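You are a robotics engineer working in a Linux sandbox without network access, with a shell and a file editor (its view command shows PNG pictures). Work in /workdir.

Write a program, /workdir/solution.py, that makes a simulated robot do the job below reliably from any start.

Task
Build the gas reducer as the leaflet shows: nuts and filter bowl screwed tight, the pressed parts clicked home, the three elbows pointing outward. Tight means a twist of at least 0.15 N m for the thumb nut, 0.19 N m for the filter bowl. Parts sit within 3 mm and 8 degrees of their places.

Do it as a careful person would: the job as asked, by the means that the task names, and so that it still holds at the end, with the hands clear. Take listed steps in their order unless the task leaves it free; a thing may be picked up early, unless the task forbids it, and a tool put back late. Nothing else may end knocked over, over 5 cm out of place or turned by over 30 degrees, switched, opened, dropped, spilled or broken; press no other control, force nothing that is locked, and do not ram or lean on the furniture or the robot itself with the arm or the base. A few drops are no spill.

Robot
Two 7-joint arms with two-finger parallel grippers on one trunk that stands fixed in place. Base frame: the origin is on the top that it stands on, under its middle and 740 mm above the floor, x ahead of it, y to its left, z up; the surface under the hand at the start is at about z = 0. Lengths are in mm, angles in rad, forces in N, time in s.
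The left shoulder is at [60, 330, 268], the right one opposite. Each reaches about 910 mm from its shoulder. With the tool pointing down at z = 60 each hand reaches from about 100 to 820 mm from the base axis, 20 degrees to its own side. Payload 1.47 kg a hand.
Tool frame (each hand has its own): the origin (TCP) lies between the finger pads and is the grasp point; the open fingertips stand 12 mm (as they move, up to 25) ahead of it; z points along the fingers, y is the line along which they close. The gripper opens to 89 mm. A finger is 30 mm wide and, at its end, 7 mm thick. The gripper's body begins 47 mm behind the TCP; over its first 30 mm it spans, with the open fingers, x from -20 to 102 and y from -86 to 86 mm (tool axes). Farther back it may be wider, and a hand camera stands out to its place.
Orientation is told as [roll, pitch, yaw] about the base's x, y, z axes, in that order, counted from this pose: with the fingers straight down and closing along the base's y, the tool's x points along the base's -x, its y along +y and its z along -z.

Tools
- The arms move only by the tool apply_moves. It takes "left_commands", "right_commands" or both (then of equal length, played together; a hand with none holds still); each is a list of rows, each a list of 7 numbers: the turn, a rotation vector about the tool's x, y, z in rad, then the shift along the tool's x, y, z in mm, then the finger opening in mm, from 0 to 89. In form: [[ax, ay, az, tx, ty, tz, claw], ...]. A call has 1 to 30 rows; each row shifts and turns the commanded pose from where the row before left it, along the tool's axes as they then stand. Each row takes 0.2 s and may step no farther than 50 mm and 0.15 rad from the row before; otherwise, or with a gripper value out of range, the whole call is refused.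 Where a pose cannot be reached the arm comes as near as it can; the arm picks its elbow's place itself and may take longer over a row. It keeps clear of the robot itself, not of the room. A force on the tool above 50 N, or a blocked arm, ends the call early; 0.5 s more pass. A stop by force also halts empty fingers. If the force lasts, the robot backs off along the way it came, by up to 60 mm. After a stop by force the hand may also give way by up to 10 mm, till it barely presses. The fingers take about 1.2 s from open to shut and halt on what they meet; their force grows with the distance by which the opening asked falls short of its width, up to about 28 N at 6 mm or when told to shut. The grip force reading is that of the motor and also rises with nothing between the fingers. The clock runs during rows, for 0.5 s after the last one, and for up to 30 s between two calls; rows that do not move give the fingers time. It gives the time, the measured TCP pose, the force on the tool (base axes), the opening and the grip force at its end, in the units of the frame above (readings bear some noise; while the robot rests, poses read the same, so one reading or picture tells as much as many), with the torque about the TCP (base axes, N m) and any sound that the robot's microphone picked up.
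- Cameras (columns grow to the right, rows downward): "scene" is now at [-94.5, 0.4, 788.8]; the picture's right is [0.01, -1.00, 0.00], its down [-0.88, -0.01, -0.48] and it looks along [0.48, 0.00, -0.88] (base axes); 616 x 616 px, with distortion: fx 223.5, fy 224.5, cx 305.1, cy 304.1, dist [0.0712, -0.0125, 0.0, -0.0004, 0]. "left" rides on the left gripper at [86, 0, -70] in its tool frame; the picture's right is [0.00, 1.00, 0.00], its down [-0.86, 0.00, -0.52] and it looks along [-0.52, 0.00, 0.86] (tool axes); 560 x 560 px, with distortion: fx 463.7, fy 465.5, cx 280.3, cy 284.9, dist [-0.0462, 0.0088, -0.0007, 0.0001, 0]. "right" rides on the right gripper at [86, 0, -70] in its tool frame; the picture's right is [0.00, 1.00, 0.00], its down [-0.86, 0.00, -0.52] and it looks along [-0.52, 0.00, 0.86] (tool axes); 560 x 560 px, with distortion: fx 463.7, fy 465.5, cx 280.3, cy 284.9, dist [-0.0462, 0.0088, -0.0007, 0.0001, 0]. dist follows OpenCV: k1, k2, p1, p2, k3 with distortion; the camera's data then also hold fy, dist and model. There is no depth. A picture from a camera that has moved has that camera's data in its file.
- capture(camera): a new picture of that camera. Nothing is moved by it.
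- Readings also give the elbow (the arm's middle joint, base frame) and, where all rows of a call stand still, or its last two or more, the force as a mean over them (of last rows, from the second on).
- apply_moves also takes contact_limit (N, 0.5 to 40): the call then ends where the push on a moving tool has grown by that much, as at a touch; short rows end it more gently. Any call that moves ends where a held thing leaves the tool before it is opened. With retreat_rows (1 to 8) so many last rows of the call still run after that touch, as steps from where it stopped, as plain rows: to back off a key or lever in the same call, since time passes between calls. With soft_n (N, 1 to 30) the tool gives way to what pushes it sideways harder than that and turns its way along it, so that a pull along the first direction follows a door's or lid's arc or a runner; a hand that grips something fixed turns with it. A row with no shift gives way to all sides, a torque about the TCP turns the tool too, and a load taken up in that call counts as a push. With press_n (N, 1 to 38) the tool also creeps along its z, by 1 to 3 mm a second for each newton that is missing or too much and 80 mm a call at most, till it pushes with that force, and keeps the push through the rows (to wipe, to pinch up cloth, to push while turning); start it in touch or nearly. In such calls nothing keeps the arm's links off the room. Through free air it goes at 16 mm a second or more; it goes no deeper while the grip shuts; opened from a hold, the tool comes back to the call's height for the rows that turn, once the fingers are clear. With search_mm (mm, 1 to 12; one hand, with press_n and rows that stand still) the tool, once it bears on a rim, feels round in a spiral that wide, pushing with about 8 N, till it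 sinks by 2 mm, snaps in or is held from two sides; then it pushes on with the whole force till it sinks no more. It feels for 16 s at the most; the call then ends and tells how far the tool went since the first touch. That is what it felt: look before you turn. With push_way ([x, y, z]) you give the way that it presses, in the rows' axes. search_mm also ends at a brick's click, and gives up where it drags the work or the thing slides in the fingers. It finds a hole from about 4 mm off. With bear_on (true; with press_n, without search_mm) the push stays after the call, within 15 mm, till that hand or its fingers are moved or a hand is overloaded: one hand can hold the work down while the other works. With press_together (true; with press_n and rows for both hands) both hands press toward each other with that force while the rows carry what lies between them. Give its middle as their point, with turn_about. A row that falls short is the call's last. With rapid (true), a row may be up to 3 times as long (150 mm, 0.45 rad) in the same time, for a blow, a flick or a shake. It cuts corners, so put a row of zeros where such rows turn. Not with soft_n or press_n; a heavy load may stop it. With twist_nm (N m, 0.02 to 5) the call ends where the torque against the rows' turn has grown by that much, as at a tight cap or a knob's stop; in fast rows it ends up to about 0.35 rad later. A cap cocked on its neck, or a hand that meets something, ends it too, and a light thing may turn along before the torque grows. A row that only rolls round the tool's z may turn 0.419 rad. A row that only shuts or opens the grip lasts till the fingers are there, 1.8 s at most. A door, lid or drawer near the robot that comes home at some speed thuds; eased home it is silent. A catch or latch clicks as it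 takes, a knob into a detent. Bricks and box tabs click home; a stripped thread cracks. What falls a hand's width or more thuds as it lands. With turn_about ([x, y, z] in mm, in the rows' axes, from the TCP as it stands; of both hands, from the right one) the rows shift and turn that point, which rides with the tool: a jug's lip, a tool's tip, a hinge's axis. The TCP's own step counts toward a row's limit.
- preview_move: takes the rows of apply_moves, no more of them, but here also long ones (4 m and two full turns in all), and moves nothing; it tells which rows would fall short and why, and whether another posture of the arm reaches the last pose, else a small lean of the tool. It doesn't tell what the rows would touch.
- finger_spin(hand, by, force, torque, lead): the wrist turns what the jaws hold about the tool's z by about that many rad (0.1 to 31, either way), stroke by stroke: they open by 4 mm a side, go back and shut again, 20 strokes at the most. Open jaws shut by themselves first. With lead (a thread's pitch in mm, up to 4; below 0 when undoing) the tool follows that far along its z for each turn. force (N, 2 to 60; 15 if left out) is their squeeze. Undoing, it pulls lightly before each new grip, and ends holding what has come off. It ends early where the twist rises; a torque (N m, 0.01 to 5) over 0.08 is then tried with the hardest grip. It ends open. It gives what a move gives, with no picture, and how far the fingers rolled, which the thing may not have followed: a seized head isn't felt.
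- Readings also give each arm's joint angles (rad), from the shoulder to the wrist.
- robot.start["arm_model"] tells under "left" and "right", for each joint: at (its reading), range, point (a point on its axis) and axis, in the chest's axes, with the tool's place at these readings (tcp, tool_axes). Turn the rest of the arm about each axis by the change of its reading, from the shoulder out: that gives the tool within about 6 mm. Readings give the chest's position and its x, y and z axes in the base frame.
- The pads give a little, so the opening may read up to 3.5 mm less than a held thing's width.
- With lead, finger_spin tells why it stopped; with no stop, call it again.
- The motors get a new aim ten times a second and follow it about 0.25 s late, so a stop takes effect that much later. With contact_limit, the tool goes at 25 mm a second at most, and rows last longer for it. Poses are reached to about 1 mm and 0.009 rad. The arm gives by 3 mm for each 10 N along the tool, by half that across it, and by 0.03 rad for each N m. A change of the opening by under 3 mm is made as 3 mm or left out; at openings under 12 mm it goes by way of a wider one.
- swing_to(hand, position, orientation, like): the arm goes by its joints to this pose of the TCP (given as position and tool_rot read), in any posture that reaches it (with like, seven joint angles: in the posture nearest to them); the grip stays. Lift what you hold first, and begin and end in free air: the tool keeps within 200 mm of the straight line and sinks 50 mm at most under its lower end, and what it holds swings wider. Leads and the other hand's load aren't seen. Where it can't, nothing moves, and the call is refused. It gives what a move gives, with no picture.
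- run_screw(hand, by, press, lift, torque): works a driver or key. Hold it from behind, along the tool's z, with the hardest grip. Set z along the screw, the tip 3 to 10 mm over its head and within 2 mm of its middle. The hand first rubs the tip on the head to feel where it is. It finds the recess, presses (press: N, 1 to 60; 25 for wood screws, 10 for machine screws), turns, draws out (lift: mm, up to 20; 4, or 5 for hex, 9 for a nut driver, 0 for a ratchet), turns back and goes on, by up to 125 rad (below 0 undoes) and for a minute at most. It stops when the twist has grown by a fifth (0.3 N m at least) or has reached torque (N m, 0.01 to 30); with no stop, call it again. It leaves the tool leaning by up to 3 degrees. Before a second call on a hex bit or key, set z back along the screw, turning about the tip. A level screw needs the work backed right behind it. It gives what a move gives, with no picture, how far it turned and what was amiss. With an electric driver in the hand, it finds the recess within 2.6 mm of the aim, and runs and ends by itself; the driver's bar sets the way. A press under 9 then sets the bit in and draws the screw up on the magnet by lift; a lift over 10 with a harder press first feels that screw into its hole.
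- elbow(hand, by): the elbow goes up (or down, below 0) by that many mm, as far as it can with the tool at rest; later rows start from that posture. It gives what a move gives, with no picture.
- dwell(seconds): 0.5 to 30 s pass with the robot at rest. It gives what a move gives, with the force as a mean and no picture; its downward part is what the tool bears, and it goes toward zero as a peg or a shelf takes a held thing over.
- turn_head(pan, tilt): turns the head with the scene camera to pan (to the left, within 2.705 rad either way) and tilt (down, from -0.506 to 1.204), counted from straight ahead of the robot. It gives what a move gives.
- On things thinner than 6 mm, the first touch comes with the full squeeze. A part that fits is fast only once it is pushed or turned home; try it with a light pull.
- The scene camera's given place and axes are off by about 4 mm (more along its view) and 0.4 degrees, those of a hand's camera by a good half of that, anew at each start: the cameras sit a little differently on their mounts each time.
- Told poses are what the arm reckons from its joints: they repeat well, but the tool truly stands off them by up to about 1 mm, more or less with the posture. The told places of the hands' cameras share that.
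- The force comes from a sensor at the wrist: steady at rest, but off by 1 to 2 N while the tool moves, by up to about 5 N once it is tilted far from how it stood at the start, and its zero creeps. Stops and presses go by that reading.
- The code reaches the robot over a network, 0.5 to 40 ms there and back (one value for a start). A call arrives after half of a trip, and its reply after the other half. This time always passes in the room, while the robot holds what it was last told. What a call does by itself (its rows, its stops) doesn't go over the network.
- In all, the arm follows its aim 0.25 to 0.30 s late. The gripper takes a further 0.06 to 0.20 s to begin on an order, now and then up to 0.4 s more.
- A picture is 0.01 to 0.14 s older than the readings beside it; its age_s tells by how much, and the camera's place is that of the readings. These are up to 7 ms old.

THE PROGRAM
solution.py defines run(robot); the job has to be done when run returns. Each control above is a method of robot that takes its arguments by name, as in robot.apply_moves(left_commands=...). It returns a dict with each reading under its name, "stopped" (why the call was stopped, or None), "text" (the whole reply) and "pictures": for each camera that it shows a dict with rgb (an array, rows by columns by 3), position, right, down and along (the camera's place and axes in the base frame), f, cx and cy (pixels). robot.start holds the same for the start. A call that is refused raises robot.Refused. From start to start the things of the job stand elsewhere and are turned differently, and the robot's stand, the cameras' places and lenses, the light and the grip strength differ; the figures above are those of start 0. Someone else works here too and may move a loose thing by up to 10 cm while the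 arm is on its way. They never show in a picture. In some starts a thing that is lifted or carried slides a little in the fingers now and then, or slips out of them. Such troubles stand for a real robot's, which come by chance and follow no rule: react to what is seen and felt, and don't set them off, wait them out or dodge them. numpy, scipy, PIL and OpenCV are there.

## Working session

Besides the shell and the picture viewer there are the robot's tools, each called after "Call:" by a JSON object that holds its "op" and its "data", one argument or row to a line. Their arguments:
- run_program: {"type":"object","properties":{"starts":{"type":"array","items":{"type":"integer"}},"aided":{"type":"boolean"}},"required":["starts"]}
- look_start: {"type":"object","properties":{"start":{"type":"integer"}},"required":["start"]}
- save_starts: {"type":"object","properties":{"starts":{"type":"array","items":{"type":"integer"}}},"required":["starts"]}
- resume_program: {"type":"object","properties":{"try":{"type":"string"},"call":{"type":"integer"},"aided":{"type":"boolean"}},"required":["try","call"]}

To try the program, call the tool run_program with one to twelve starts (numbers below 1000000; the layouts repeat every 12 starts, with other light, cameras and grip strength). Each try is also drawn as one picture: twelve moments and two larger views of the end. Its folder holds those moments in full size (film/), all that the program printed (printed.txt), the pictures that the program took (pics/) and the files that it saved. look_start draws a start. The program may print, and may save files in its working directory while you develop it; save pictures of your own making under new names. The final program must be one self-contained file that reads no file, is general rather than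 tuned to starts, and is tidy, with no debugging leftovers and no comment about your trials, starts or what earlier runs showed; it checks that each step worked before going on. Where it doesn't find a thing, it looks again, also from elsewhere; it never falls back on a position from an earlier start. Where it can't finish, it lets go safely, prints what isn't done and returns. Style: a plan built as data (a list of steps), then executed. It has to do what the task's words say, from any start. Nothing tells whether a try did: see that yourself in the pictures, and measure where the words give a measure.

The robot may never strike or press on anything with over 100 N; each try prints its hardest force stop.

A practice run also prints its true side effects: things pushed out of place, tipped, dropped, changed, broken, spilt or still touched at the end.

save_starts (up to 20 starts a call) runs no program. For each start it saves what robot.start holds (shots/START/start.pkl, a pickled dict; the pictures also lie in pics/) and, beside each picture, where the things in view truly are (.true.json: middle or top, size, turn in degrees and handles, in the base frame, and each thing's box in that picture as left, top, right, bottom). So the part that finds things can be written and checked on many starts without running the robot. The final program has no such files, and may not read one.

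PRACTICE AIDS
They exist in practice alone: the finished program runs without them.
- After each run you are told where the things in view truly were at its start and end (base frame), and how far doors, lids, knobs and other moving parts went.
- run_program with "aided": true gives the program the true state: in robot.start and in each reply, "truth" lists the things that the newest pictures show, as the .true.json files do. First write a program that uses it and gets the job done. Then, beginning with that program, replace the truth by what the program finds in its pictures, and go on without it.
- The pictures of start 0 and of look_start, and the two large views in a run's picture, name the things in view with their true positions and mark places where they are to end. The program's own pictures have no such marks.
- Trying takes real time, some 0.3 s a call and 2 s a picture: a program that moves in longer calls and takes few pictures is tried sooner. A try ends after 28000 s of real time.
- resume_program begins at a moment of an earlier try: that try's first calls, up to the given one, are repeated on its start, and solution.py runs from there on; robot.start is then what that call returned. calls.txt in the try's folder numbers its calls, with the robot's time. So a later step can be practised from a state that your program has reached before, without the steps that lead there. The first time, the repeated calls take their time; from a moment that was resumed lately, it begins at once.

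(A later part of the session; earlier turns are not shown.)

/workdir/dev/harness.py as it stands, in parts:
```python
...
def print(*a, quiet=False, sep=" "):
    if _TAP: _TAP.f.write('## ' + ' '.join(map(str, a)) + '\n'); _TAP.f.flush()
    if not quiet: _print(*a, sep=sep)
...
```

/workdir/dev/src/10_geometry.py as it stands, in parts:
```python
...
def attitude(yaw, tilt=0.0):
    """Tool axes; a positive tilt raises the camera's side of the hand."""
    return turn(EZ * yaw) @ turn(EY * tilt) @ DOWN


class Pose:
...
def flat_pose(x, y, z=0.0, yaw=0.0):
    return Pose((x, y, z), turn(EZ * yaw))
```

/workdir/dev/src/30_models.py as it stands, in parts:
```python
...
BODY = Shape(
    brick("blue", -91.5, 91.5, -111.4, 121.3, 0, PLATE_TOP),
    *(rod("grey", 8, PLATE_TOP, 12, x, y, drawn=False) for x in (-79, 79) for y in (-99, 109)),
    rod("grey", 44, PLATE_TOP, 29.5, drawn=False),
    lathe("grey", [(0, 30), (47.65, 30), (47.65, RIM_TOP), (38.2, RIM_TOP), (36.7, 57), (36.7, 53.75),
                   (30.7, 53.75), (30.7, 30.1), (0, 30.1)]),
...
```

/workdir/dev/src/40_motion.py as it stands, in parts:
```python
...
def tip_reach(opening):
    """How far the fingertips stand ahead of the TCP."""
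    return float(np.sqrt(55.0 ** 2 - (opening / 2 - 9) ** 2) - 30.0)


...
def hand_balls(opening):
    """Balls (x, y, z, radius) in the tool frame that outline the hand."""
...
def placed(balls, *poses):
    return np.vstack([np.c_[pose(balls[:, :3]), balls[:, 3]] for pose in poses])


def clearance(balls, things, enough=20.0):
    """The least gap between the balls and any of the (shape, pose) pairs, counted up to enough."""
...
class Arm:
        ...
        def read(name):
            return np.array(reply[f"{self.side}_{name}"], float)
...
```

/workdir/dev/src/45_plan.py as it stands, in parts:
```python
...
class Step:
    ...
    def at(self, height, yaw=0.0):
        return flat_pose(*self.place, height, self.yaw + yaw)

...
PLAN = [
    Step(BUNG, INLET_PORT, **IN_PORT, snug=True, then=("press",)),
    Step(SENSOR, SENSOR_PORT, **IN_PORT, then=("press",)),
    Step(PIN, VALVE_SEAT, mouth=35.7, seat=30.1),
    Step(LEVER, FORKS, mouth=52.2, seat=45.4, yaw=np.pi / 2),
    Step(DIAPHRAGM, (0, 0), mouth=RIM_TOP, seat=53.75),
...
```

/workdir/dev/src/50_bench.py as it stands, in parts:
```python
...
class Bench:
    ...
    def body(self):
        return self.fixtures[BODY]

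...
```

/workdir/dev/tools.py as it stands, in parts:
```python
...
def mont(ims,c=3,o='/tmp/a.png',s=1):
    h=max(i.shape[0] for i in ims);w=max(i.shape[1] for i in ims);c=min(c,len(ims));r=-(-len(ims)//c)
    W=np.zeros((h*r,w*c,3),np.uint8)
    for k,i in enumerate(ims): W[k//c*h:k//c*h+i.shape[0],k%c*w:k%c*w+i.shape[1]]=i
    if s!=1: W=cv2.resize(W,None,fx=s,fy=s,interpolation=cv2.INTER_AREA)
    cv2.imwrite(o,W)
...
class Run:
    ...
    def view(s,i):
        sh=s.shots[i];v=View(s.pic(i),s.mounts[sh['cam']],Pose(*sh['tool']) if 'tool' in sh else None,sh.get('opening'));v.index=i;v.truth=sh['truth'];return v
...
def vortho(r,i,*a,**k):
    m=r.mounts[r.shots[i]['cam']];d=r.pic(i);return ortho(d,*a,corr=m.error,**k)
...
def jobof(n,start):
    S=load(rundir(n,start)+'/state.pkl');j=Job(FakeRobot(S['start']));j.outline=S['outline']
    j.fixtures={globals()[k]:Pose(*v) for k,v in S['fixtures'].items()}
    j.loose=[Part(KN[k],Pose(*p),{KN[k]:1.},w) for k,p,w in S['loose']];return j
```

```bash
cd /workdir; for s in 24 30; do echo "--- $s"; awk '/===== gas elbow/{f=1} f' runs/023_start$s/log.txt | cut -c1-230 | grep -v preview_move | head -48; done
```

```text
--- 24
## ===== gas elbow
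663 t1757.3 apply_moves {'right':(15,[0.0,0.0,0.52,-324.99,-41.23,17.84],89.0)} -> [400.5,-228.1,113.5] [0.002,0.005,-1.569] [-0.3,0.0,-0.4] [0.0,-0.04,0.01] 88.8 0.1 q[-0.0,-0.2,0.3,2.6,0.1,0.7,-1.4] 
664 tNone capture {'camera':'right'} -> #133 
## seen gas elbow[ 402. -248.]0 water elbow[ 474. -339.]0? water elbow[ 378. -391.]0
## move right yaw -1.17 tilt 0.95 open 53.3 to [273.  -0.  35.] yaw 0.17 tries 1 price 14.3 effort 1.1 sprawl 0.01 0.56
667 t1762.0 apply_moves {'right':(12,[0.19,0.91,-0.41,-40.32,2.34,7.89],53.3)} -> [408.7,-262.7,88.7] [0.0,0.951,-1.176] [0.4,0.5,-1.6] [0.15,0.14,0.09] 52.9 0.1 q[-0.2,0.3,-0.0,2.3,0.7,1.4,-2.7] 
668 tNone capture {'camera':'right'} -> #134 
## there [-0.23  0.34  0.  ] 0.81 0.86
669 t1763.0 apply_moves {'right':(1,[0.0,-0.0,-0.0,-7.72,-0.82,6.4],53.3)} -> [407.5,-262.5,79.2] [0.0,0.951,-1.176] [0.4,0.3,-1.6] [0.16,0.14,0.07] 52.9 0.0 q[-0.2,0.3,-0.0,2.3,0.7,1.3,-2.7] 
670 t1766.2 apply_moves {'right':(5,[0.0,0.0,0.0,-41.45,0.0,29.64],53.3),'contact_limit':6} -> [407.6,-263.1,27.8] [-0.009,0.944,-1.182] [0.3,0.2,-1.5] [0.17,0.14,0.06] 52.9 0.0 q[-0.2,0.5,0.0,2.2,0.8,1.2,-2.8] 
671 tNone capture {'camera':'right'} -> #135 
## there [ 0.32 -0.06  0.  ] 0.76 0.87
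## between [ 401.85 -247.93    7.75] up [-0.15  0.99  0.  ] off [-0.07 -0.75  0.06]
672 t1768.5 apply_moves {'right':(3,[0.0,0.0,0.0,0.0,0.0,0.0],31.299999999999997)} -> [407.6,-262.1,28.0] [-0.009,0.944,-1.182] [0.7,0.3,-1.5] [0.16,0.15,0.1] 40.0 27.8 q[-0.2,0.5,0.0,2.2,0.8,1.2,-2.8] 
## width 0.7
673 t1769.8 apply_moves {'right':(4,[0.0,0.0,0.0,52.64,-0.34,-38.12],31.299999999999997)} -> [406.9,-262.3,92.8] [-0.009,0.942,-1.182] [0.6,0.4,-2.4] [0.17,0.17,0.1] 40.0 27.1 q[-0.2,0.3,0.0,2.3,0.7,1.4,-2.7] 
675 t1775.3 apply_moves {'right':(24,[0.2,-1.4,-1.38,330.04,151.19,73.41],31.299999999999997)} -> [249.9,4.9,116.9] [0.005,-0.621,0.171] [0.3,0.5,-0.8] [-0.03,0.05,-0.02] 40.0 28.2 q[0.0,-0.6,1.3,2.8,0.1,0.3,-2.0] 
676 tNone capture {'camera':'right'} -> #136 
## hold [ 0.48 -0.26 -0.  ] [ 0.01 -0.26  0.02] 0.67
## hold [ 0.45 -0.28 -0.66] [ 0.01 -1.29 -0.04] 0.7
## body [344.77  -0.26   0.41] -0.0007 0.7 3297
677 t1776.2 apply_moves {'right':(1,[0.01,0.0,0.0,-0.96,1.84,2.37],31.299999999999997)} -> [251.9,6.9,115.5] [0.005,-0.621,0.171] [0.2,0.5,-0.8] [-0.03,0.03,-0.02] 40.0 27.8 q[0.0,-0.6,1.4,2.8,0.1,0.3,-2.0] 
678 t1777.5 apply_moves {'right':(4,[0.0,0.0,0.0,6.37,0.0,8.97],31.299999999999997)} -> [251.7,7.1,104.3] [0.005,-0.621,0.171] [0.2,0.4,-0.9] [-0.02,0.03,-0.01] 39.6 27.5 q[-0.0,-0.6,1.4,2.8,0.1,0.2,-2.0] 
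679 t1784.2 apply_moves {'right':(30,[0.01,0.0,0.0,20.89,-0.09,29.3],31.299999999999997),'contact_limit':3} -> [252.6,7.1,69.0] [-0.005,-0.62,0.169] [0.7,0.7,-0.9] [-0.03,0.02,-0.01] 39.6 27.7 q[-0.2,-0.6,1.7,2.8,0.1,0.1,-1.9] sto
## touch True [ 0.97 -0.18  2.07]
680 t1801.5 apply_moves {'right':(4,[0.0,0.0,0.0,0.0,0.0,0.0],31.299999999999997),'press_n':6,'search_mm':4,'push_way':[0.5810351605373051,0.004069375327532682,0.8138682832030202]} -> [254.1,7.9,65.2] [-0.024,-0.64,0.136] [2.2,3.1
## search [ 2.84 -0.74 -1.15] 
681 t1802.9 apply_moves {'right':(4,[0.0,0.0,0.0,-0.98,0.47,-0.54],31.299999999999997)} -> [254.1,7.8,65.4] [-0.021,-0.637,0.133] [2.7,3.7,-1.0] [0.08,-0.09,0.08] 39.6 26.9 q[-0.3,-0.6,1.7,2.8,0.1,0.2,-1.8] 
682 t1804.2 apply_moves {'right':(4,[0.0,0.0,0.0,-0.45,0.6,0.36],31.299999999999997)} -> [254.1,8.0,65.4] [-0.024,-0.633,0.133] [0.6,1.6,-0.2] [-0.01,-0.03,0.0] 39.6 27.4 q[-0.3,-0.6,1.7,2.8,0.1,0.2,-1.8] 
## relaxed [ 2.58 -0.73 -1.09] [0.4 1.2 0.7]
683 t1805.7 apply_moves {'right':(3,[0.0,0.0,0.0,0.0,0.0,0.0],48.6)} -> [254.1,8.0,65.3] [-0.024,-0.633,0.134] [0.1,0.4,-0.3] [-0.04,0.0,-0.02] 48.5 0.0 q[-0.3,-0.6,1.7,2.8,0.1,0.2,-1.8] 
684 t1808.5 apply_moves {'right':(9,[0.0,0.0,0.0,-30.76,-1.01,-41.91],68.6)} -> [254.0,7.8,117.1] [-0.023,-0.634,0.132] [0.0,0.4,-0.4] [-0.03,-0.02,-0.02] 68.5 0.1 q[0.0,-0.6,1.4,2.8,0.0,0.3,-1.9] 
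685 tNone capture {'camera':'right'} -> #137 
## body [345.88  -0.21  -0.04] -0.0055 0.68 3040
## measure 1 [ 0.18 -1.11  1.63] [-2.74  0.16] yaw -89.4 0.73 568
## gas elbow: the gas elbow cannot be reached from above
## ===== gas elbow
687 t1815.5 apply_moves {'right':(30,[0.68,0.02,2.93,-573.9,75.87,6.39],68.6)} -> [458.9,-459.3,331.9] [0.155,0.011,-2.922] [-0.4,-0.2,-0.2] [0.02,-0.06,0.01] 68.5 0.1 q[-1.0,-0.4,0.6,2.0,0.1,1.3,-0.6] 
688 t1817.6 apply_moves {'right':(8,[0.13,-0.08,0.97,-50.12,175.83,13.28],68.6)} -> [373.7,-622.9,332.1] [-0.002,-0.002,2.395] [0.4,0.4,-0.2] [-0.06,0.03,0.0] 68.5 0.1 q[-1.3,-0.2,0.5,1.9,0.1,1.4,-0.1] 
## gas elbow: the gas elbow cannot be reached from above
## ===== gas elbow
## gas elbow: the gas elbow cannot be reached from above
## ===== gas elbow
## gas elbow: the gas elbow cannot be reached from above
## ===== gas elbow
## gas elbow: the gas elbow cannot be reached from above
## Not done: gas elbow, water elbow, water elbow
## real 2161s, in calls 1935s, pictures 138
--- 30
## ===== gas elbow
636 t1718.6 apply_moves {'right':(23,[0.3,-0.23,2.04,-527.49,89.43,87.4],89.0)} -> [240.2,-399.4,104.3] [-0.002,-0.299,3.142] [0.7,-0.2,0.6] [0.04,0.08,0.0] 88.9 0.0 q[0.1,-0.6,-0.4,2.9,-0.3,1.1,-0.0] 
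637 tNone capture {'camera':'right'} -> #121 
## seen gas elbow[ 189. -399.]0
## no move 2
## move right yaw -1.51 tilt 0.8 open 53.3 to [460. 262.   9.] yaw -3.01 tries 1 price 30.4 effort 1.1 sprawl 0.81 0.55
640 t1729.3 apply_moves {'right':(19,[0.32,0.62,-1.77,-48.94,-19.76,16.2],53.3)} -> [190.5,-412.6,89.5] [0.0,0.796,-1.511] [0.3,0.0,0.4] [-0.03,0.03,0.03] 52.8 0.2 q[0.3,-1.0,-1.5,2.8,-0.5,1.4,-2.1] 
641 tNone capture {'camera':'right'} -> #122 
## there [0.37 0.17 0.  ] 0.83 0.85
642 t1730.3 apply_moves {'right':(1,[0.01,0.0,-0.01,-7.31,0.18,6.83],53.3)} -> [190.6,-412.9,79.3] [-0.002,0.801,-1.503] [0.2,-0.4,0.3] [0.01,0.01,0.02] 52.8 0.1 q[0.3,-1.0,-1.5,2.8,-0.5,1.4,-2.1] 
643 t1733.4 apply_moves {'right':(5,[0.0,0.0,0.0,-36.19,0.0,35.15],53.3),'contact_limit':6} -> [190.5,-412.3,29.0] [0.0,0.799,-1.501] [0.3,-0.2,0.1] [0.03,0.03,0.04] 52.8 0.0 q[0.4,-1.0,-1.8,2.8,-0.6,1.2,-2.1] 
644 tNone capture {'camera':'right'} -> #123 
## there [0.15 0.14 0.  ] 0.77 0.87
## between [ 189.83 -399.2     7.48] up [-0.13  0.99  0.03] off [-0.19  0.52 -0.05]
645 t1735.7 apply_moves {'right':(3,[0.0,0.0,0.0,0.0,0.0,0.0],31.299999999999997)} -> [190.5,-412.2,29.0] [-0.002,0.799,-1.503] [0.6,-0.3,0.4] [0.03,0.07,0.07] 39.5 21.6 q[0.4,-1.0,-1.8,2.8,-0.6,1.2,-2.1] 
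## width 0.2
646 t1737.1 apply_moves {'right':(4,[0.0,0.0,0.0,46.58,-0.09,-45.33],31.299999999999997)} -> [190.6,-413.3,94.5] [0.0,0.799,-1.501] [0.3,-0.4,-0.3] [0.01,0.03,0.02] 39.5 21.9 q[0.3,-1.0,-1.5,2.8,-0.5,1.4,-2.1] 
648 t1743.7 apply_moves {'right':(30,[-0.48,0.06,1.68,442.33,-219.53,-53.92],31.299999999999997)} -> [431.0,244.7,145.3] [-0.19,0.826,3.132] [0.9,-0.2,-0.7] [0.0,0.09,0.03] 39.5 22.2 q[1.8,0.7,-0.8,1.8,-0.6,0.3,1.7] 
649 t1745.2 apply_moves {'right':(5,[0.0,0.0,-0.0,-36.88,6.4,33.66],31.299999999999997)} -> [430.5,244.5,95.3] [-0.19,0.824,3.135] [0.3,-0.1,-0.2] [0.01,0.09,0.02] 39.5 21.7 q[1.8,0.8,-0.8,1.8,-0.6,0.3,1.7] 
650 tNone capture {'camera':'right'} -> #124 
## hold [ 0.62  0.29 -0.  ] [ 0.01  0.21 -0.01] 0.74
## hold [ 0.71  0.29 -0.31] [ 0.02  0.86 -0.09] 0.75
651 t1746.0 apply_moves {'right':(1,[-0.01,-0.0,0.0,0.39,-0.77,0.57],31.299999999999997)} -> [430.4,246.0,95.4] [-0.19,0.815,3.126] [0.3,-0.6,-0.6] [0.06,0.05,0.07] 39.5 22.0 q[1.7,0.8,-0.8,1.8,-0.6,0.3,1.7] 
652 t1749.0 apply_moves {'right':(2,[0.0,0.0,0.0,-45.71,7.95,42.02],31.299999999999997),'contact_limit':5} -> [430.8,245.8,32.8] [-0.19,0.815,3.126] [0.6,0.0,0.0] [0.0,0.13,0.03] 39.5 21.1 q[1.7,1.0,-0.8,1.7,-0.5,0.2,1.8] 
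653 t1750.3 apply_moves {'right':(8,[0.0,0.0,0.0,-6.57,1.14,6.04],31.299999999999997),'contact_limit':3} -> [430.7,246.0,31.2] [-0.189,0.815,3.128] [0.2,-0.1,0.5] [0.01,0.02,0.03] 39.5 21.8 q[1.7,1.0,-0.8,1.7,-0.5,0.2,1.8] stopped
654 t1751.8 apply_moves {'right':(3,[0.0,0.0,0.0,0.0,0.0,0.0],48.5)} -> [430.7,246.0,31.2] [-0.189,0.815,3.128] [0.1,0.0,0.3] [0.01,0.05,0.0] 48.6 0.1 q[1.7,1.0,-0.8,1.7,-0.5,0.2,1.8] 
655 t1754.6 apply_moves {'right':(9,[0.0,0.0,0.0,37.84,-6.7,-35.03],68.5)} -> [430.8,245.8,82.7] [-0.19,0.815,3.126] [0.5,-0.3,0.1] [0.04,0.07,0.04] 68.8 0.0 q[1.7,0.9,-0.8,1.8,-0.5,0.3,1.7] 
656 t1755.8 apply_moves {'right':(3,[0.0,0.0,0.0,7.28,-1.3,-6.74],68.5)} -> [431.2,245.7,92.7] [-0.19,0.815,3.126] [0.4,-0.1,0.1] [0.02,0.06,0.02] 68.8 0.0 q[1.7,0.8,-0.8,1.8,-0.5,0.3,1.7] 
658 t1763.2 apply_moves {'right':(30,[-0.5,-0.76,0.51,361.33,792.14,39.22],68.5)} -> [469.4,-553.0,331.4] [0.066,0.101,2.513] [0.3,-0.5,0.3] [0.08,0.05,0.0] 68.8 0.0 q[0.9,-0.4,-1.1,1.9,-0.4,1.4,0.5] 
659 t1765.3 apply_moves {'right':(4,[0.06,-0.1,0.12,-30.56,113.46,3.53],68.5)} -> [374.1,-623.3,331.2] [0.0,0.0,2.388] [0.6,-0.6,0.2] [0.1,0.09,0.01] 68.8 0.0 q[0.7,-0.5,-1.1,1.9,-0.5,1.5,0.4] 
660 t1767.5 swing_to {'hand':'right','position':[374.1,-623.3,331.2],'orientation':[0.0,0.0,2.388],'like':[-0.740606214609032,-0.16762780580022485,-0.00953709276840962,1.925673096993754,-0.0016674130605905599,1.383599098474467,0.0
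662 t1770.7 apply_moves {'left':(13,[-0.0,-0.0,-0.04,-187.59,315.98,214.38],89.0)} -> [458.3,264.0,116.3] [-0.002,-0.008,-2.36] [0.0,0.5,0.4] [-0.04,0.01,0.01] 88.9 0.0 q[0.1,-0.0,0.1,2.4,0.0,0.8,0.9] 
663 tNone capture {'camera':'left'} -> #125 
## seen gas elbow[444. 250.]0
665 t1776.2 apply_moves {'left':(11,[-0.0,0.01,0.03,187.69,-315.81,-214.83],89.0)} -> [374.0,622.4,328.9] [0.002,0.002,-2.391] [0.1,0.1,0.5] [0.01,0.02,0.01] 88.9 0.0 q[-0.3,-0.2,-0.4,1.9,-0.1,1.4,0.1] 
## move right yaw -3.03 tilt 0.95 open 53.3 to [274.  -0.  36.] yaw 0.17 tries 5 price 15.2 effort 1.2 sprawl 0.41 0.02
668 t1782.7 apply_moves {'right':(30,[0.33,1.05,-0.61,-199.57,-921.88,-243.06],53.3)} -> [429.6,248.4,252.2] [-0.002,0.955,-3.031] [0.1,-0.4,0.0] [0.05,0.03,0.05] 53.6 0.1 q[0.7,0.6,0.7,1.6,-1.4,1.2,1.8] 
669 t1784.6 apply_moves {'right':(7,[0.0,0.0,0.0,-131.06,0.0,93.72],53.3)} -> [430.0,247.6,90.3] [-0.002,0.951,-3.031] [0.3,-0.5,0.4] [0.04,0.07,0.06] 53.6 0.0 q[0.8,0.8,0.6,1.6,-1.7,1.1,2.1] 
670 tNone capture {'camera':'right'} -> #126 
## there [0.75 0.11 0.  ] 0.83 0.9
671 t1785.7 apply_moves {'right':(1,[0.01,-0.0,-0.01,-8.63,-0.41,5.12],53.3)} -> [429.1,247.6,80.8] [-0.003,0.953,-3.025] [0.3,-0.1,0.2] [0.02,0.06,0.01] 53.6 0.1 q[0.8,0.8,0.6,1.6,-1.7,1.1,2.1] 
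672 t1788.9 apply_moves {'right':(5,[0.0,0.0,0.0,-42.75,0.0,30.57],53.3),'contact_limit':6} -> [429.3,248.2,28.4] [-0.003,0.951,-3.025] [-0.1,0.0,0.0] [0.02,0.0,0.0] 53.6 0.1 q[0.8,0.9,0.5,1.6,-1.8,1.1,2.2] 
673 tNone capture {'camera':'right'} -> #127 
## there [-0.14 -0.18  0.  ] 0.75 0.86
## between [444.37 249.82   7.74] up [-0.16  0.99 -0.  ] off [0.19 0.28 0.66]
674 t1790.8 apply_moves {'right':(3,[0.0,0.0,0.0,0.0,0.0,0.0],31.299999999999997)} -> [429.3,248.3,28.5] [-0.003,0.951,-3.025] [0.0,-0.3,0.3] [0.05,0.04,0.04] 39.5 21.8 q[0.8,0.9,0.5,1.6,-1.8,1.1,2.2] 
## width 0.2
675 t1792.3 apply_moves {'right':(4,[0.0,0.0,0.0,52.91,-0.11,-37.76],31.299999999999997)} -> [429.1,248.1,92.9] [-0.002,0.951,-3.023] [0.1,-0.2,-0.8] [0.03,0.01,0.03] 39.5 22.3 q[0.8,0.8,0.6,1.6,-1.7,1.1,2.1] 
```

```bash
cd /workdir; awk '/===== gas elbow/{f=1} f' runs/023_start30/log.txt | cut -c1-260 | grep -v preview_move | sed -n 49,85p; cat > /tmp/v.py <<'E'
exec(open('/workdir/dev/tools.py').read())
r=Run(23,24); r2=Run(23,30)
ims=[cv2.imread(r.files[i])[::-1,::-1] for i in (136,137)]+[cv2.imread(r2.files[i])[::-1,::-1] for i in (129,130)]
mont(ims,4,s=.7)
E
python3 /tmp/v.py
```

```text
677 t1799.0 apply_moves {'right':(30,[0.21,0.02,-3.18,-45.98,-87.82,-150.65],31.299999999999997)} -> [250.8,6.6,115.3] [0.004,-0.621,0.166] [0.2,-0.2,-0.4] [0.04,0.06,0.02] 39.5 21.7 q[0.5,-0.2,0.7,2.7,-0.9,0.5,-1.2] 
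678 t1800.1 apply_moves {'right':(3,[0.0,0.0,0.0,0.0,0.0,0.0],31.299999999999997)} -> [251.3,6.8,115.5] [0.003,-0.62,0.166] [0.2,-0.4,0.0] [0.06,0.1,0.04] 39.5 21.4 q[0.5,-0.2,0.7,2.7,-0.9,0.5,-1.2] 
679 tNone capture {'camera':'right'} -> #128 
## hold [ 0.09  0.28 -0.  ] [0.  0.1 0. ] 0.54
## hold [-0.29  0.07 -1.79] [-0.06 -3.83  1.29] 0.71
## body [345.45  -0.19   0.82] -0.009 0.69 3297
680 t1801.2 apply_moves {'right':(1,[0.01,-0.0,0.0,0.54,0.39,1.48],31.299999999999997)} -> [252.4,6.8,113.5] [-0.009,-0.627,0.173] [0.2,0.0,-0.3] [0.01,0.07,0.01] 39.5 20.9 q[0.5,-0.2,0.7,2.7,-1.0,0.5,-1.2] 
681 t1802.5 apply_moves {'right':(4,[0.0,0.0,0.0,6.43,0.0,8.92],31.299999999999997)} -> [252.3,7.1,102.5] [-0.009,-0.627,0.173] [0.4,-0.3,-0.3] [0.06,0.09,0.04] 39.5 21.4 q[0.5,-0.2,0.7,2.7,-1.1,0.5,-1.1] 
682 t1809.2 apply_moves {'right':(30,[-0.0,0.0,0.01,21.26,0.38,28.49],31.299999999999997),'contact_limit':3} -> [252.0,6.9,70.4] [0.002,-0.628,0.157] [2.3,0.3,0.5] [-0.02,0.08,0.01] 39.5 21.9 q[0.5,-0.0,0.8,2.7,-1.3,0.5,-0.9] stopped in row 30 (right hand): th
## touch True [ 0.43 -0.37  4.74]
683 t1811.5 apply_moves {'right':(4,[0.0,0.0,0.0,0.0,0.0,0.0],31.299999999999997),'press_n':6,'search_mm':4,'push_way':[0.5875275257138918,-0.0016184072830373666,0.8092025625802098]} -> [252.8,7.3,64.6] [0.0,-0.63,0.16] [1.6,-0.5,2.6] [-0.03,0.13,0.01] 39.5 22
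## search [ 1.31  0.04 -1.  ] ): it sank and bears again, or is held from two sides; the com
684 t1812.8 apply_moves {'right':(4,[0.0,0.0,0.0,-0.8,-0.08,-0.71],31.299999999999997)} -> [252.8,7.3,65.0] [0.002,-0.628,0.159] [0.8,0.4,-1.2] [-0.01,0.14,-0.01] 39.5 21.4 q[0.5,0.0,0.8,2.7,-1.3,0.6,-0.9] 
## relaxed [ 1.24  0.08 -0.66] [ 0.4  0.7 -0.9]
685 t1814.3 apply_moves {'right':(3,[0.0,0.0,0.0,0.0,0.0,0.0],48.5)} -> [252.8,7.2,65.0] [0.002,-0.628,0.159] [0.4,0.4,0.0] [-0.03,0.06,-0.03] 48.3 0.1 q[0.5,0.0,0.8,2.7,-1.3,0.6,-0.9] 
686 t1817.1 apply_moves {'right':(9,[0.0,0.0,0.0,-30.55,0.08,-42.08],68.5)} -> [253.0,7.2,117.4] [0.002,-0.628,0.159] [0.4,0.0,0.2] [0.01,0.08,0.01] 68.4 0.0 q[0.5,-0.2,0.7,2.7,-0.9,0.5,-1.2] 
687 tNone capture {'camera':'right'} -> #129 
## body [346.66  -0.19   0.18] -0.0021 0.7 3116
## measure 1 [-0.62 -0.09  1.36] [-0.28  0.08] yaw -83.9 0.73 566
689 t1821.1 apply_moves {'right':(16,[0.41,0.39,1.62,-14.61,10.07,6.85],68.5)} -> [274.4,6.8,116.8] [0.002,0.002,-1.464] [0.2,-0.2,0.4] [0.03,0.04,0.0] 68.4 0.0 q[0.5,-0.1,0.5,2.5,0.0,0.7,-0.7] 
690 tNone capture {'camera':'right'} -> #130 
## body [345.01  -0.34   0.1 ] -0.0031 0.78 1879
691 t1823.1 apply_moves {'right':(3,[0.0,0.0,0.0,0.0,0.0,0.0],25.2)} -> [274.3,6.7,116.8] [0.004,0.002,-1.462] [0.4,-0.3,0.2] [0.05,0.06,0.0] 25.1 0.0 q[0.5,-0.1,0.5,2.5,0.0,0.7,-0.7] 
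692 t1823.9 apply_moves {'right':(1,[0.0,-0.0,0.01,0.3,-1.74,14.53],25.2)} -> [272.4,6.6,102.8] [0.002,-0.002,-1.472] [0.3,-0.1,0.7] [0.04,0.05,0.0] 25.1 0.1 q[0.5,-0.0,0.5,2.5,0.0,0.7,-0.7] 
693 t1825.6 apply_moves {'right':(3,[0.0,0.0,0.0,-0.0,0.0,30.0],25.2),'contact_limit':5} -> [272.3,6.7,81.9] [0.0,-0.002,-1.473] [-0.6,-0.2,1.1] [0.0,0.12,-0.01] 25.1 0.1 q[0.5,0.0,0.5,2.5,-0.0,0.6,-0.6] stopped in row 1 (right hand): the force on the tool cha
## gas elbow: the fingers met something beside the gas elbow
## ===== gas elbow
694 t1826.9 apply_moves {'right':(4,[0.0,0.0,0.0,-0.04,0.0,-20.0],25.2)} -> [272.7,6.8,102.4] [0.002,0.0,-1.473] [0.8,0.0,0.6] [0.01,0.13,0.0] 25.1 0.0 q[0.5,-0.0,0.5,2.5,0.0,0.7,-0.7] 
696 t1828.1 apply_moves {'right':(3,[0.0,0.0,-0.01,0.06,-0.07,-14.86],25.2)} -> [272.3,7.1,116.9] [0.002,0.0,-1.473] [0.5,-0.3,0.4] [0.06,0.09,0.0] 25.1 0.0 q[0.5,-0.1,0.5,2.5,0.0,0.7,-0.7] 
697 tNone capture {'camera':'right'} -> #131 
## body [345.17  -0.24  -0.13] -0.0031 0.79 1584
698 t1829.3 apply_moves {'right':(3,[0.0,0.0,0.0,0.0,0.0,0.0],25.2)} -> [272.2,7.0,116.8] [0.002,0.0,-1.473] [0.5,-0.5,0.2] [0.09,0.08,0.0] 25.1 0.1 q[0.5,-0.1,0.5,2.5,0.0,0.7,-0.7] 
699 t1830.0 apply_moves {'right':(1,[0.0,0.0,-0.0,-0.11,0.51,14.77],25.2)} -> [272.6,6.4,101.8] [-0.009,-0.002,-1.464] [0.4,0.6,0.4] [-0.09,0.06,0.0] 25.1 0.2 q[0.5,-0.0,0.5,2.5,0.0,0.7,-0.7] 
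700 t1831.8 apply_moves {'right':(3,[0.0,0.0,0.0,0.0,0.0,30.0],25.2),'contact_limit':5} -> [272.4,7.3,82.0] [-0.009,0.0,-1.463] [-0.8,0.0,0.8] [0.02,0.1,0.0] 25.1 0.0 q[0.5,0.0,0.5,2.5,-0.0,0.6,-0.7] stopped in row 1 (right hand): the force on the tool changed
## gas elbow: the fingers met something beside the gas elbow
## ===== gas elbow
701 t1833.1 apply_moves {'right':(4,[0.0,0.0,0.0,0.0,-0.18,-20.0],25.2)} -> [272.6,6.5,102.7] [-0.007,0.0,-1.464] [0.6,-0.2,0.2] [0.06,0.1,0.01] 25.1 0.0 q[0.5,-0.0,0.5,2.5,0.0,0.7,-0.7] 
```

View /tmp/a.png

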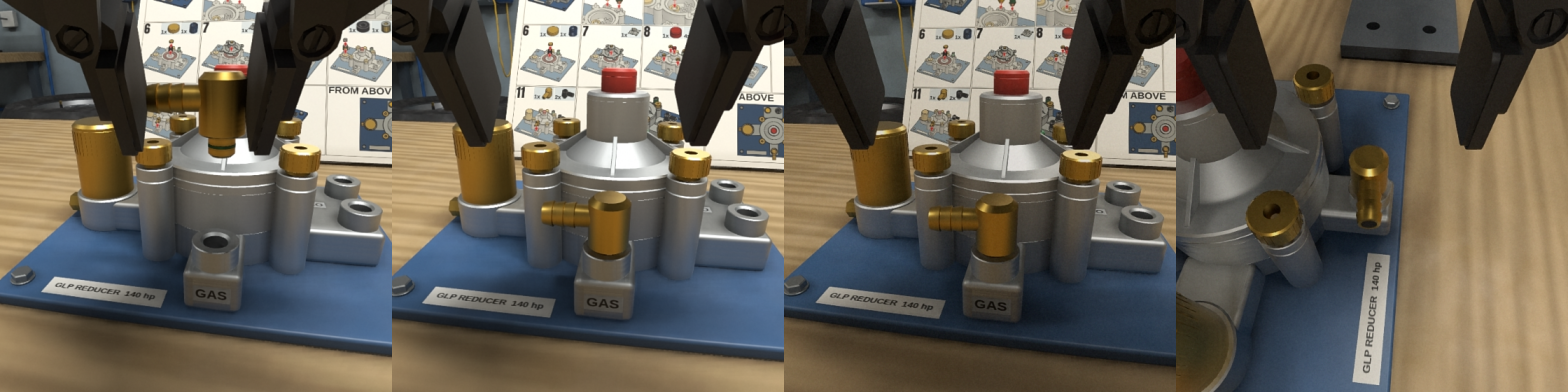

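```bash
cd /workdir; cat dev/src/15_shapes.py
```

```text
# ---------------------------------------------------------------- shapes

@dataclass
class Piece:
    """A skin of quadrilaterals: corners[i, j] is corner j of ring i, rings counted from the underside."""
    corners: np.ndarray
    colour: str
    smooth: bool = True
    drawn: bool = True

    def at(self, pose):
        return Piece(pose(self.corners), self.colour, self.smooth, self.drawn)

    @cached_property
    def dots(self):
        """The corners, and further points along the long edges."""
        here = self.corners.reshape(-1, 3)
        return np.vstack([here] + [spread(here, np.roll(self.corners, 1, k).reshape(-1, 3), 15)[0] for k in (0, 1)])


def lathe(colour, profile, x=0.0, y=0.0, sides=None, drawn=True):
    """A turned piece from (radius, height) pairs that run out along the underside, up, and in along the top."""
    r, z = np.array(profile, float).T
    count = sides or (24 if r.max() < 14 else 48)
    a = np.arange(count) * 2 * np.pi / count
    r = r * (1 if sides else 1 + 3.3 / count ** 2)
    corners = np.stack([np.outer(r, np.cos(a)) + x, np.outer(r, np.sin(a)) + y, np.outer(z, np.ones(count))], -1)
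    return Piece(corners, colour, not sides, drawn)


def rod(colour, radius, z0, z1, x=0.0, y=0.0, bevel=0.0, **options):
    edge = [(radius, z1 - bevel), (radius - bevel, z1)] if bevel else [(radius, z1)]
    return lathe(colour, [(0, z0), (radius, z0), *edge, (0, z1)], x, y, **options)


def tube(colour, inner, outer, z0, z1, x=0.0, y=0.0):
    half = (z0 + z1) / 2
    return lathe(colour, [(inner, half), (inner, z0), (outer, z0), (outer, z1), (inner, z1), (inner, half)], x, y)


def brick(colour, x0, x1, y0, y1, z0, z1, drawn=True):
    (x0, x1), (y0, y1) = sorted((x0, x1)), sorted((y0, y1))
    ring = np.array([(x0, y0), (x1, y0), (x1, y1), (x0, y1)], float)
    middle = np.tile(ring.mean(0), (4, 1))
    rings = [np.c_[xy, np.full(4, z)] for xy, z in ((middle, z0), (ring, z0), (ring, z1), (middle, z1))]
    return Piece(np.array(rings), colour, False, drawn)


def wedge(colour, toe, heel, half_width, z0, z1):
    """A piece that rises along x from its toe to its upright heel."""
    piece = brick(colour, toe, heel, -half_width, half_width, z0, z1)
    piece.corners[2:, :, 0] = heel - (heel - piece.corners[2:, :, 0]) * 0.005
    return piece


def spread(starts, ends, spacing):
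    """Evenly spaced points on line segments, with the segment and the length that each stands for."""
    lengths = np.linalg.norm(ends - starts, axis=1)
    counts = np.where(lengths > 0.05, np.maximum(1, np.round(lengths / spacing)), 0).astype(int)
    owner = np.repeat(np.arange(len(starts)), counts)
    share = (np.arange(counts.sum()) - np.repeat(np.cumsum(counts) - counts, counts) + 0.5) / counts[owner]
    return starts[owner] + (ends - starts)[owner] * share[:, None], owner, (lengths / np.maximum(counts, 1))[owner]


class Shape:
    def __init__(self, *pieces, spacing=1.6):
        self.pieces, self.spacing = pieces, spacing
        quads, normals, colours, edges = [], [], [], []
        for piece in pieces:
            here, beside = piece.corners, np.roll(piece.corners, -1, 1)
            quad = np.stack([here[:-1], beside[:-1], beside[1:], here[1:]], 2)
            normal = unit(np.cross(quad[:, :, 2] - quad[:, :, 0], quad[:, :, 3] - quad[:, :, 1]))
            quads.append(quad.reshape(-1, 4, 3))
            normals.append(normal.reshape(-1, 3))
            colours += [piece.colour] * len(quads[-1])
            rings = (here[1:-1], beside[1:-1], normal[:-1], normal[1:], True)
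            seams = (here[:-1], here[1:], np.roll(normal, 1, 1), normal, not piece.smooth)
            for *arrays, creased in (rings, seams) if piece.drawn else ():
                a, b, left, right = (array.reshape(-1, 3) for array in arrays)
                points, i, lengths = spread(a, b, spacing)
                sharp = creased & ((left * right).sum(1) < 0.8)
                edges.append((points, unit(b - a)[i], left[i], right[i], sharp[i], lengths))
        self.quads, self.normals = np.vstack(quads), np.vstack(normals)
        self.palette, self.colours = np.unique(colours, return_inverse=True)
        self.points, self.ways, self.left, self.right, self.sharp, self.lengths = map(np.concatenate, zip(*edges))
        self.corners = np.unique(self.quads.reshape(-1, 3).round(2), axis=0)
        self.middle = (self.corners.min(0) + self.corners.max(0)) / 2
        self.half = self.corners.max(0) - self.middle
        self.radius = float(np.linalg.norm(self.corners - self.middle, axis=1).max())

    @cached_property
    def patches(self):
        """Points spread over the surface, with their normals, colours and areas."""
        a, b, c, d = self.quads.transpose(1, 0, 2)
        low, high = (a + b) / 2, (c + d) / 2
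        middles, strip, heights = spread(low, high, self.spacing)
        share = np.linalg.norm(middles - low[strip], axis=1) / np.linalg.norm(high - low, axis=1)[strip]
        starts, ends = (u[strip] + (v - u)[strip] * share[:, None] for u, v in ((a, d), (b, c)))
        points, row, widths = spread(starts, ends, self.spacing)
        return points, self.normals[strip[row]], self.colours[strip[row]], widths * heights[row]

    def thinned(self, spacing):
        points = np.r_[self.corners, self.points, self.patches[0]]
        return points[np.unique((points / spacing).round(), axis=0, return_index=True)[1]]

    @cached_property
    def balls(self):
        points = self.thinned(5)
        return np.c_[points, np.zeros(len(points))]

    @cached_property
    def tree(self):
        return cKDTree(self.thinned(1.5))

    @cached_property
    def weight_centre(self):
        points, _, _, areas = self.patches
        return np.average(points, 0, areas)

    def resting(self, R, xy, floor=0.0):
        """The pose, turned by R, that has the middle over xy and the lowest point on the floor."""
        return Pose((*(xy[:2] - (R @ self.middle)[:2]), floor - (self.corners @ R[2]).min()), R)

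    def hides(self, eye, points):
        """Which points lie behind this shape as seen from the eye, all in the shape's own frame."""
        hidden = np.zeros(len(points), bool)
        sight = points - eye
        reach = np.linalg.norm(sight, axis=1)
        sight = sight / reach[:, None]
        near = np.flatnonzero(np.linalg.norm(np.cross(sight, self.middle - eye), axis=1) < self.radius)
        offsets = ((self.quads[:, 0] - eye) * self.normals).sum(1)
        facing = offsets < 0
        corners, normals, offsets = unit(self.quads[facing] - eye), self.normals[facing], offsets[facing]
        centres = unit(corners.sum(1))
        i, j = np.nonzero(sight[near] @ centres.T >= np.einsum("qck,qk->qc", corners, centres).min(1))
        i = near[i]
        walls = np.cross(corners, np.roll(corners, -1, 1))
        inside = (np.einsum("nck,nk->nc", walls[j], sight[i]) <= 1e-12).all(1)
        slope = np.minimum((normals[j] * sight[i]).sum(1), -1e-9)
        hidden[i[inside & (offsets[j] / slope < reach[i] - 0.7)]] = True
        return hidden


@lru_cache(maxsize=64)
def finger_shape(opening, margin=0.0):
    tip, half, m = tip_reach(opening), opening / 2, margin
    return Shape(*(brick("black", -wide - m, wide + m, side * (half + inner - m), side * (half + outer + m),
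                         tip - back, tip - front + m)
                   for side in (-1, 1)
                   for wide, inner, outer, front, back in ((15, 0, 6.5, 0, 41), (8, 6, 12.5, 10, 41),
                                                           (16, 0, 19, 39, 75), (8, 12, 48, 44, 85))))
```

```bash
cd /workdir; cat > /tmp/v.py <<'E'
exec(open('/workdir/dev/tools.py').read())
r=Run(23,24)
ims=[]
for i in (136,137):
    v=r.view(i); T=v.tool
    h=v.opening/2; tip=tip_reach(v.opening)
    print(v.opening,tip)
    for x in (0,5):
        ims.append(vortho(r,i,T((x,h,tip)),T.R[:,1],-T.R[:,2],(-10,35),(-5,55),s=9,step=5,gamma=.6,label=f'x={x}'))
mont(ims,4)
E
python3 /tmp/v.py
```

```text
40.0 23.88877434122992
68.5 18.86141115440691
```

View /tmp/a.png

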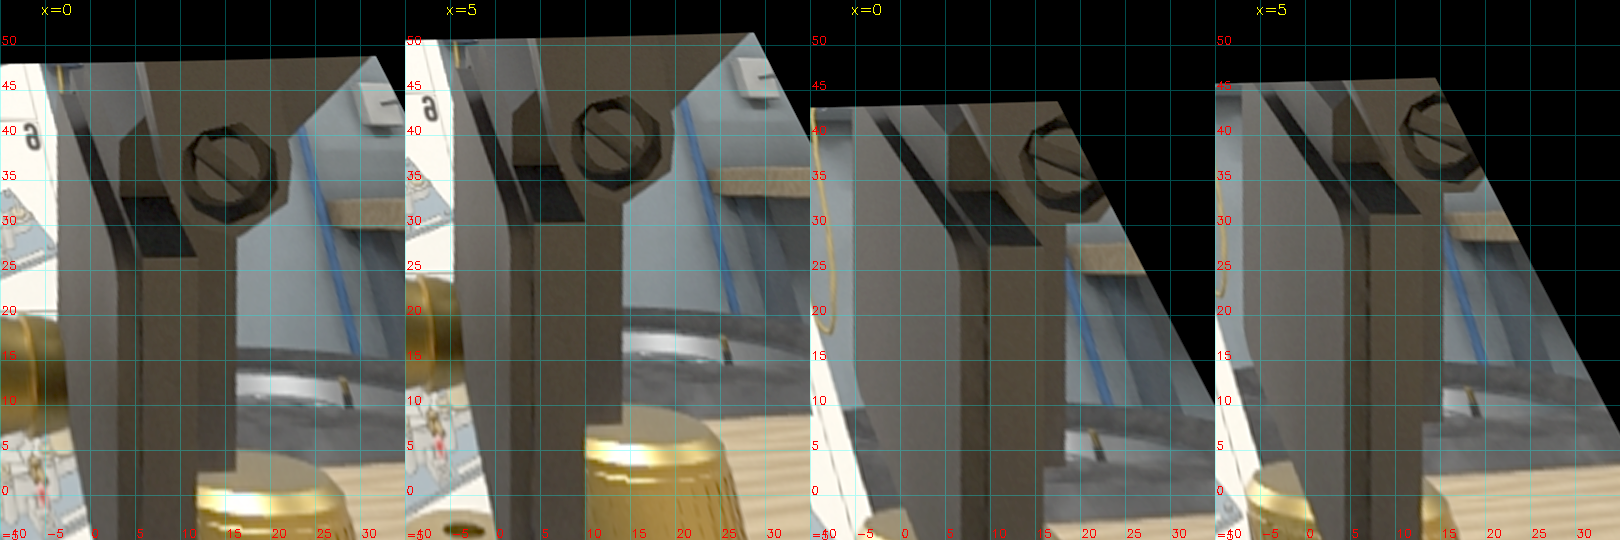

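```bash
cd /workdir; grep -E "^(693|700) " runs/023_start30/log.txt | cut -c150-; cat > /tmp/v.py <<'E'
exec(open('/workdir/dev/tools.py').read())
j=jobof(23,30)
for s in PLAN[:-3]: j.built[s]=s.at(s.seat)
j.fixtures[BODY]=flat_pose(345.01,-.34,.1,-.003)
T=Pose((272.3,6.7,81.9),attitude(-1.473))
B=hand_balls(25);P=placed(B,T)
out=[]
for b,p in zip(B,P):
    for nm,th in [('body',(BODY,j.body))]+[(s.kind.name,(s.kind.shape,j.body@po)) for s,po in j.built.items()]:
        out.append((clearance(p[None],[th]),nm,b))
for o in sorted(out,key=first)[:10]: print(o)
E
python3 /tmp/v.py; ls runs/023_start30 runs/023_start30/film
```

```text
,0.12,-0.01] 25.1 0.1 q[0.5,0.0,0.5,2.5,-0.0,0.6,-0.6] stopped in row 1 (right hand): the force on the tool changed by as much as was asked; the commanded pose now lies on the row's line, as far along as the tool got
0.1,0.0] 25.1 0.0 q[0.5,0.0,0.5,2.5,-0.0,0.6,-0.7] stopped in row 1 (right hand): the force on the tool changed by as much as was asked; the commanded pose now lies on the row's line, as far along as the tool got
(3.5651704570794225, 'cover', array([-5.  , 21.5 , 10.89,  3.3 ]))
(4.314943493846346, 'cover', array([ 0.  , 21.5 , 10.89,  3.3 ]))
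(5.149612976266596, 'body', array([-11.8 ,  15.8 ,  21.69,   3.4 ]))
(5.27057374622834, 'body', array([-7.87, 15.8 , 21.69,  3.4 ]))
(5.408479894555232, 'cover', array([ 5.  , 21.5 , 10.89,  3.3 ]))
(5.766322819668485, 'cover', array([-11.8 ,  15.8 ,  21.69,   3.4 ]))
(5.79810543680602, 'cover', array([-11.8 ,  15.8 ,  17.89,   3.4 ]))
(5.944744061667723, 'body', array([-3.93, 15.8 , 21.69,  3.4 ]))
(5.971465280363422, 'cover', array([-7.87, 15.8 , 21.69,  3.4 ]))
(6.00255449828834, 'cover', array([-7.87, 15.8 , 17.89,  3.4 ]))
runs/023_start30:
calls.txt
film
film.png
log.txt
pics
printed.txt
shots.pkl
solution.py
state.pkl

runs/023_start30/film:
00_0s.png
01_51s.png
02_91s.png
03_151s.png
04_223s.png
05_350s.png
06_493s.png
07_804s.png
08_993s.png
09_1318s.png
10_1567s.png
11_1880s.png
```

```bash
cd /workdir; echo 31; awk '/===== ring magnet/{f=1} f' runs/023_start31/log.txt | cut -c1-330 | head -24; for s in 32 33 34; do echo "--- $s"; grep '^##' runs/023_start$s/log.txt | tail -22 | head -10 | cut -c1-200; done
```

```text
31
## ===== ring magnet
507 tNone preview_move {'right':(12,[0.15,-0.21,1.45,-84.43,-122.42,49.88],89.0)} ->  every row is in reach
508 t1497.5 apply_moves {'right':(14,[0.15,-0.21,1.45,-84.43,-122.42,49.88],89.0)} -> [199.5,281.8,100.0] [0.003,-0.3,2.75] [0.5,0.4,0.8] [-0.07,0.05,0.03] 88.9 0.0 q[1.0,0.7,0.4,1.5,0.1,0.9,1.6] 
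509 tNone capture {'camera':'right'} -> #99 
## seen filter bowl[217. 234.]-0 ring magnet[153. 301.]1
510 tNone preview_move {'right':(4,[0.06,-0.3,0.12,-5.45,3.2,75.96],89.0)} ->  every row is in reach
511 tNone preview_move {'right':(11,[0.21,-0.3,0.34,142.51,-18.96,-103.3],89.0)} ->  every row is in reach
## move right yaw -3.67 tilt -0.6 open 34.7 to [345. 188.  65.] yaw -3.93 tries 1 price 13.0 effort 4.8 sprawl 0.33 0.25
512 t1500.9 apply_moves {'right':(6,[0.06,-0.3,0.12,-40.3,3.2,25.02],34.7)} -> [170.0,292.9,93.4] [-0.007,-0.494,2.658] [1.0,0.8,0.6] [-0.13,0.08,0.09] 35.3 0.0 q[0.9,0.7,0.5,1.6,0.3,0.8,1.5] stops so far: 1 | stopped in row 4 (right hand): the arm was blocked (arm near the robot's body); the commanded pose is now the measured o
## ring magnet: the right arm was stopped: stopped in row 4 (right hand): the arm was blocked (arm near the robot's body); the commanded pose is now the measured one
## ===== ring magnet
513 tNone preview_move {'right':(2,[-0.04,0.19,-0.09,25.37,-2.69,-19.14],89.0)} ->  every row is in reach
514 t1503.2 apply_moves {'right':(4,[-0.04,0.19,-0.09,25.37,-2.69,-19.14],89.0)} -> [198.0,282.3,100.8] [-0.002,-0.3,2.754] [0.5,0.5,0.7] [-0.1,0.06,0.04] 88.9 0.1 q[1.0,0.7,0.4,1.5,0.1,0.9,1.6] stops so far: 1
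515 tNone capture {'camera':'right'} -> #100 
## seen filter bowl[217. 234.]-0? ring magnet[152. 300.]1
516 tNone preview_move {'right':(4,[0.06,-0.3,0.13,-3.81,3.16,76.14],89.0)} ->  every row is in reach
517 tNone preview_move {'right':(11,[0.21,-0.3,0.34,144.22,-19.2,-103.17],89.0)} ->  every row is in reach
## move right yaw -3.67 tilt -0.6 open 34.7 to [345. 188.  65.] yaw -3.93 tries 1 price 13.0 effort 4.8 sprawl 0.32 0.24
518 t1506.5 apply_moves {'right':(6,[0.06,-0.3,0.13,-38.66,3.16,25.2],34.7)} -> [172.6,291.9,94.8] [-0.012,-0.476,2.674] [1.1,0.5,0.3] [-0.1,0.13,0.08] 35.3 0.1 q[0.9,0.7,0.4,1.6,0.3,0.8,1.5] stops so far: 2 | stopped in row 4 (right hand): the arm was blocked (arm near the robot's body); the commanded pose is now the measured o
## ring magnet: the right arm was stopped: stopped in row 4 (right hand): the arm was blocked (arm near the robot's body); the commanded pose is now the measured one
## ===== ring magnet
519 tNone preview_move {'right':(2,[-0.04,0.18,-0.07,23.62,-1.95,-16.33],89.0)} ->  every row is in reach
520 t1508.0 apply_moves {'right':(4,[-0.04,0.18,-0.07,23.62,-1.95,-16.33],89.0)} -> [199.3,282.1,101.5] [-0.003,-0.3,2.749] [0.7,0.1,0.8] [-0.04,0.07,0.03] 88.5 0.1 q[1.0,0.7,0.4,1.5,0.1,0.9,1.6] stops so far: 2
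521 tNone capture {'camera':'right'} -> #101 
--- 32
## no move 0
## valve lever: the valve lever cannot be reached from above
## ===== valve lever
## seen diaphragm[217. 478.]1? valve lever[177. 362.]1
## no move 0
## no move 6
## no move 0
## valve lever: the valve lever cannot be reached from above
## ===== valve lever
## seen diaphragm[217. 478.]1? valve lever[177. 362.]1
--- 33
## no move 0
## gas elbow: the gas elbow cannot be reached from above
## ===== gas elbow
## seen gas elbow[ 193. -318.]0
## no move 0
## no move 0
## no move 0
## gas elbow: the gas elbow cannot be reached from above
## ===== gas elbow
## seen gas elbow[ 193. -317.]0
--- 34
## no move 0
## water elbow: the water elbow cannot be reached from above
## ===== water elbow
## seen water elbow[ 207. -400.]0
## no move 0
## no move 0
## no move 0
## water elbow: the water elbow cannot be reached from above
## ===== water elbow
## seen water elbow[ 207. -400.]0
```

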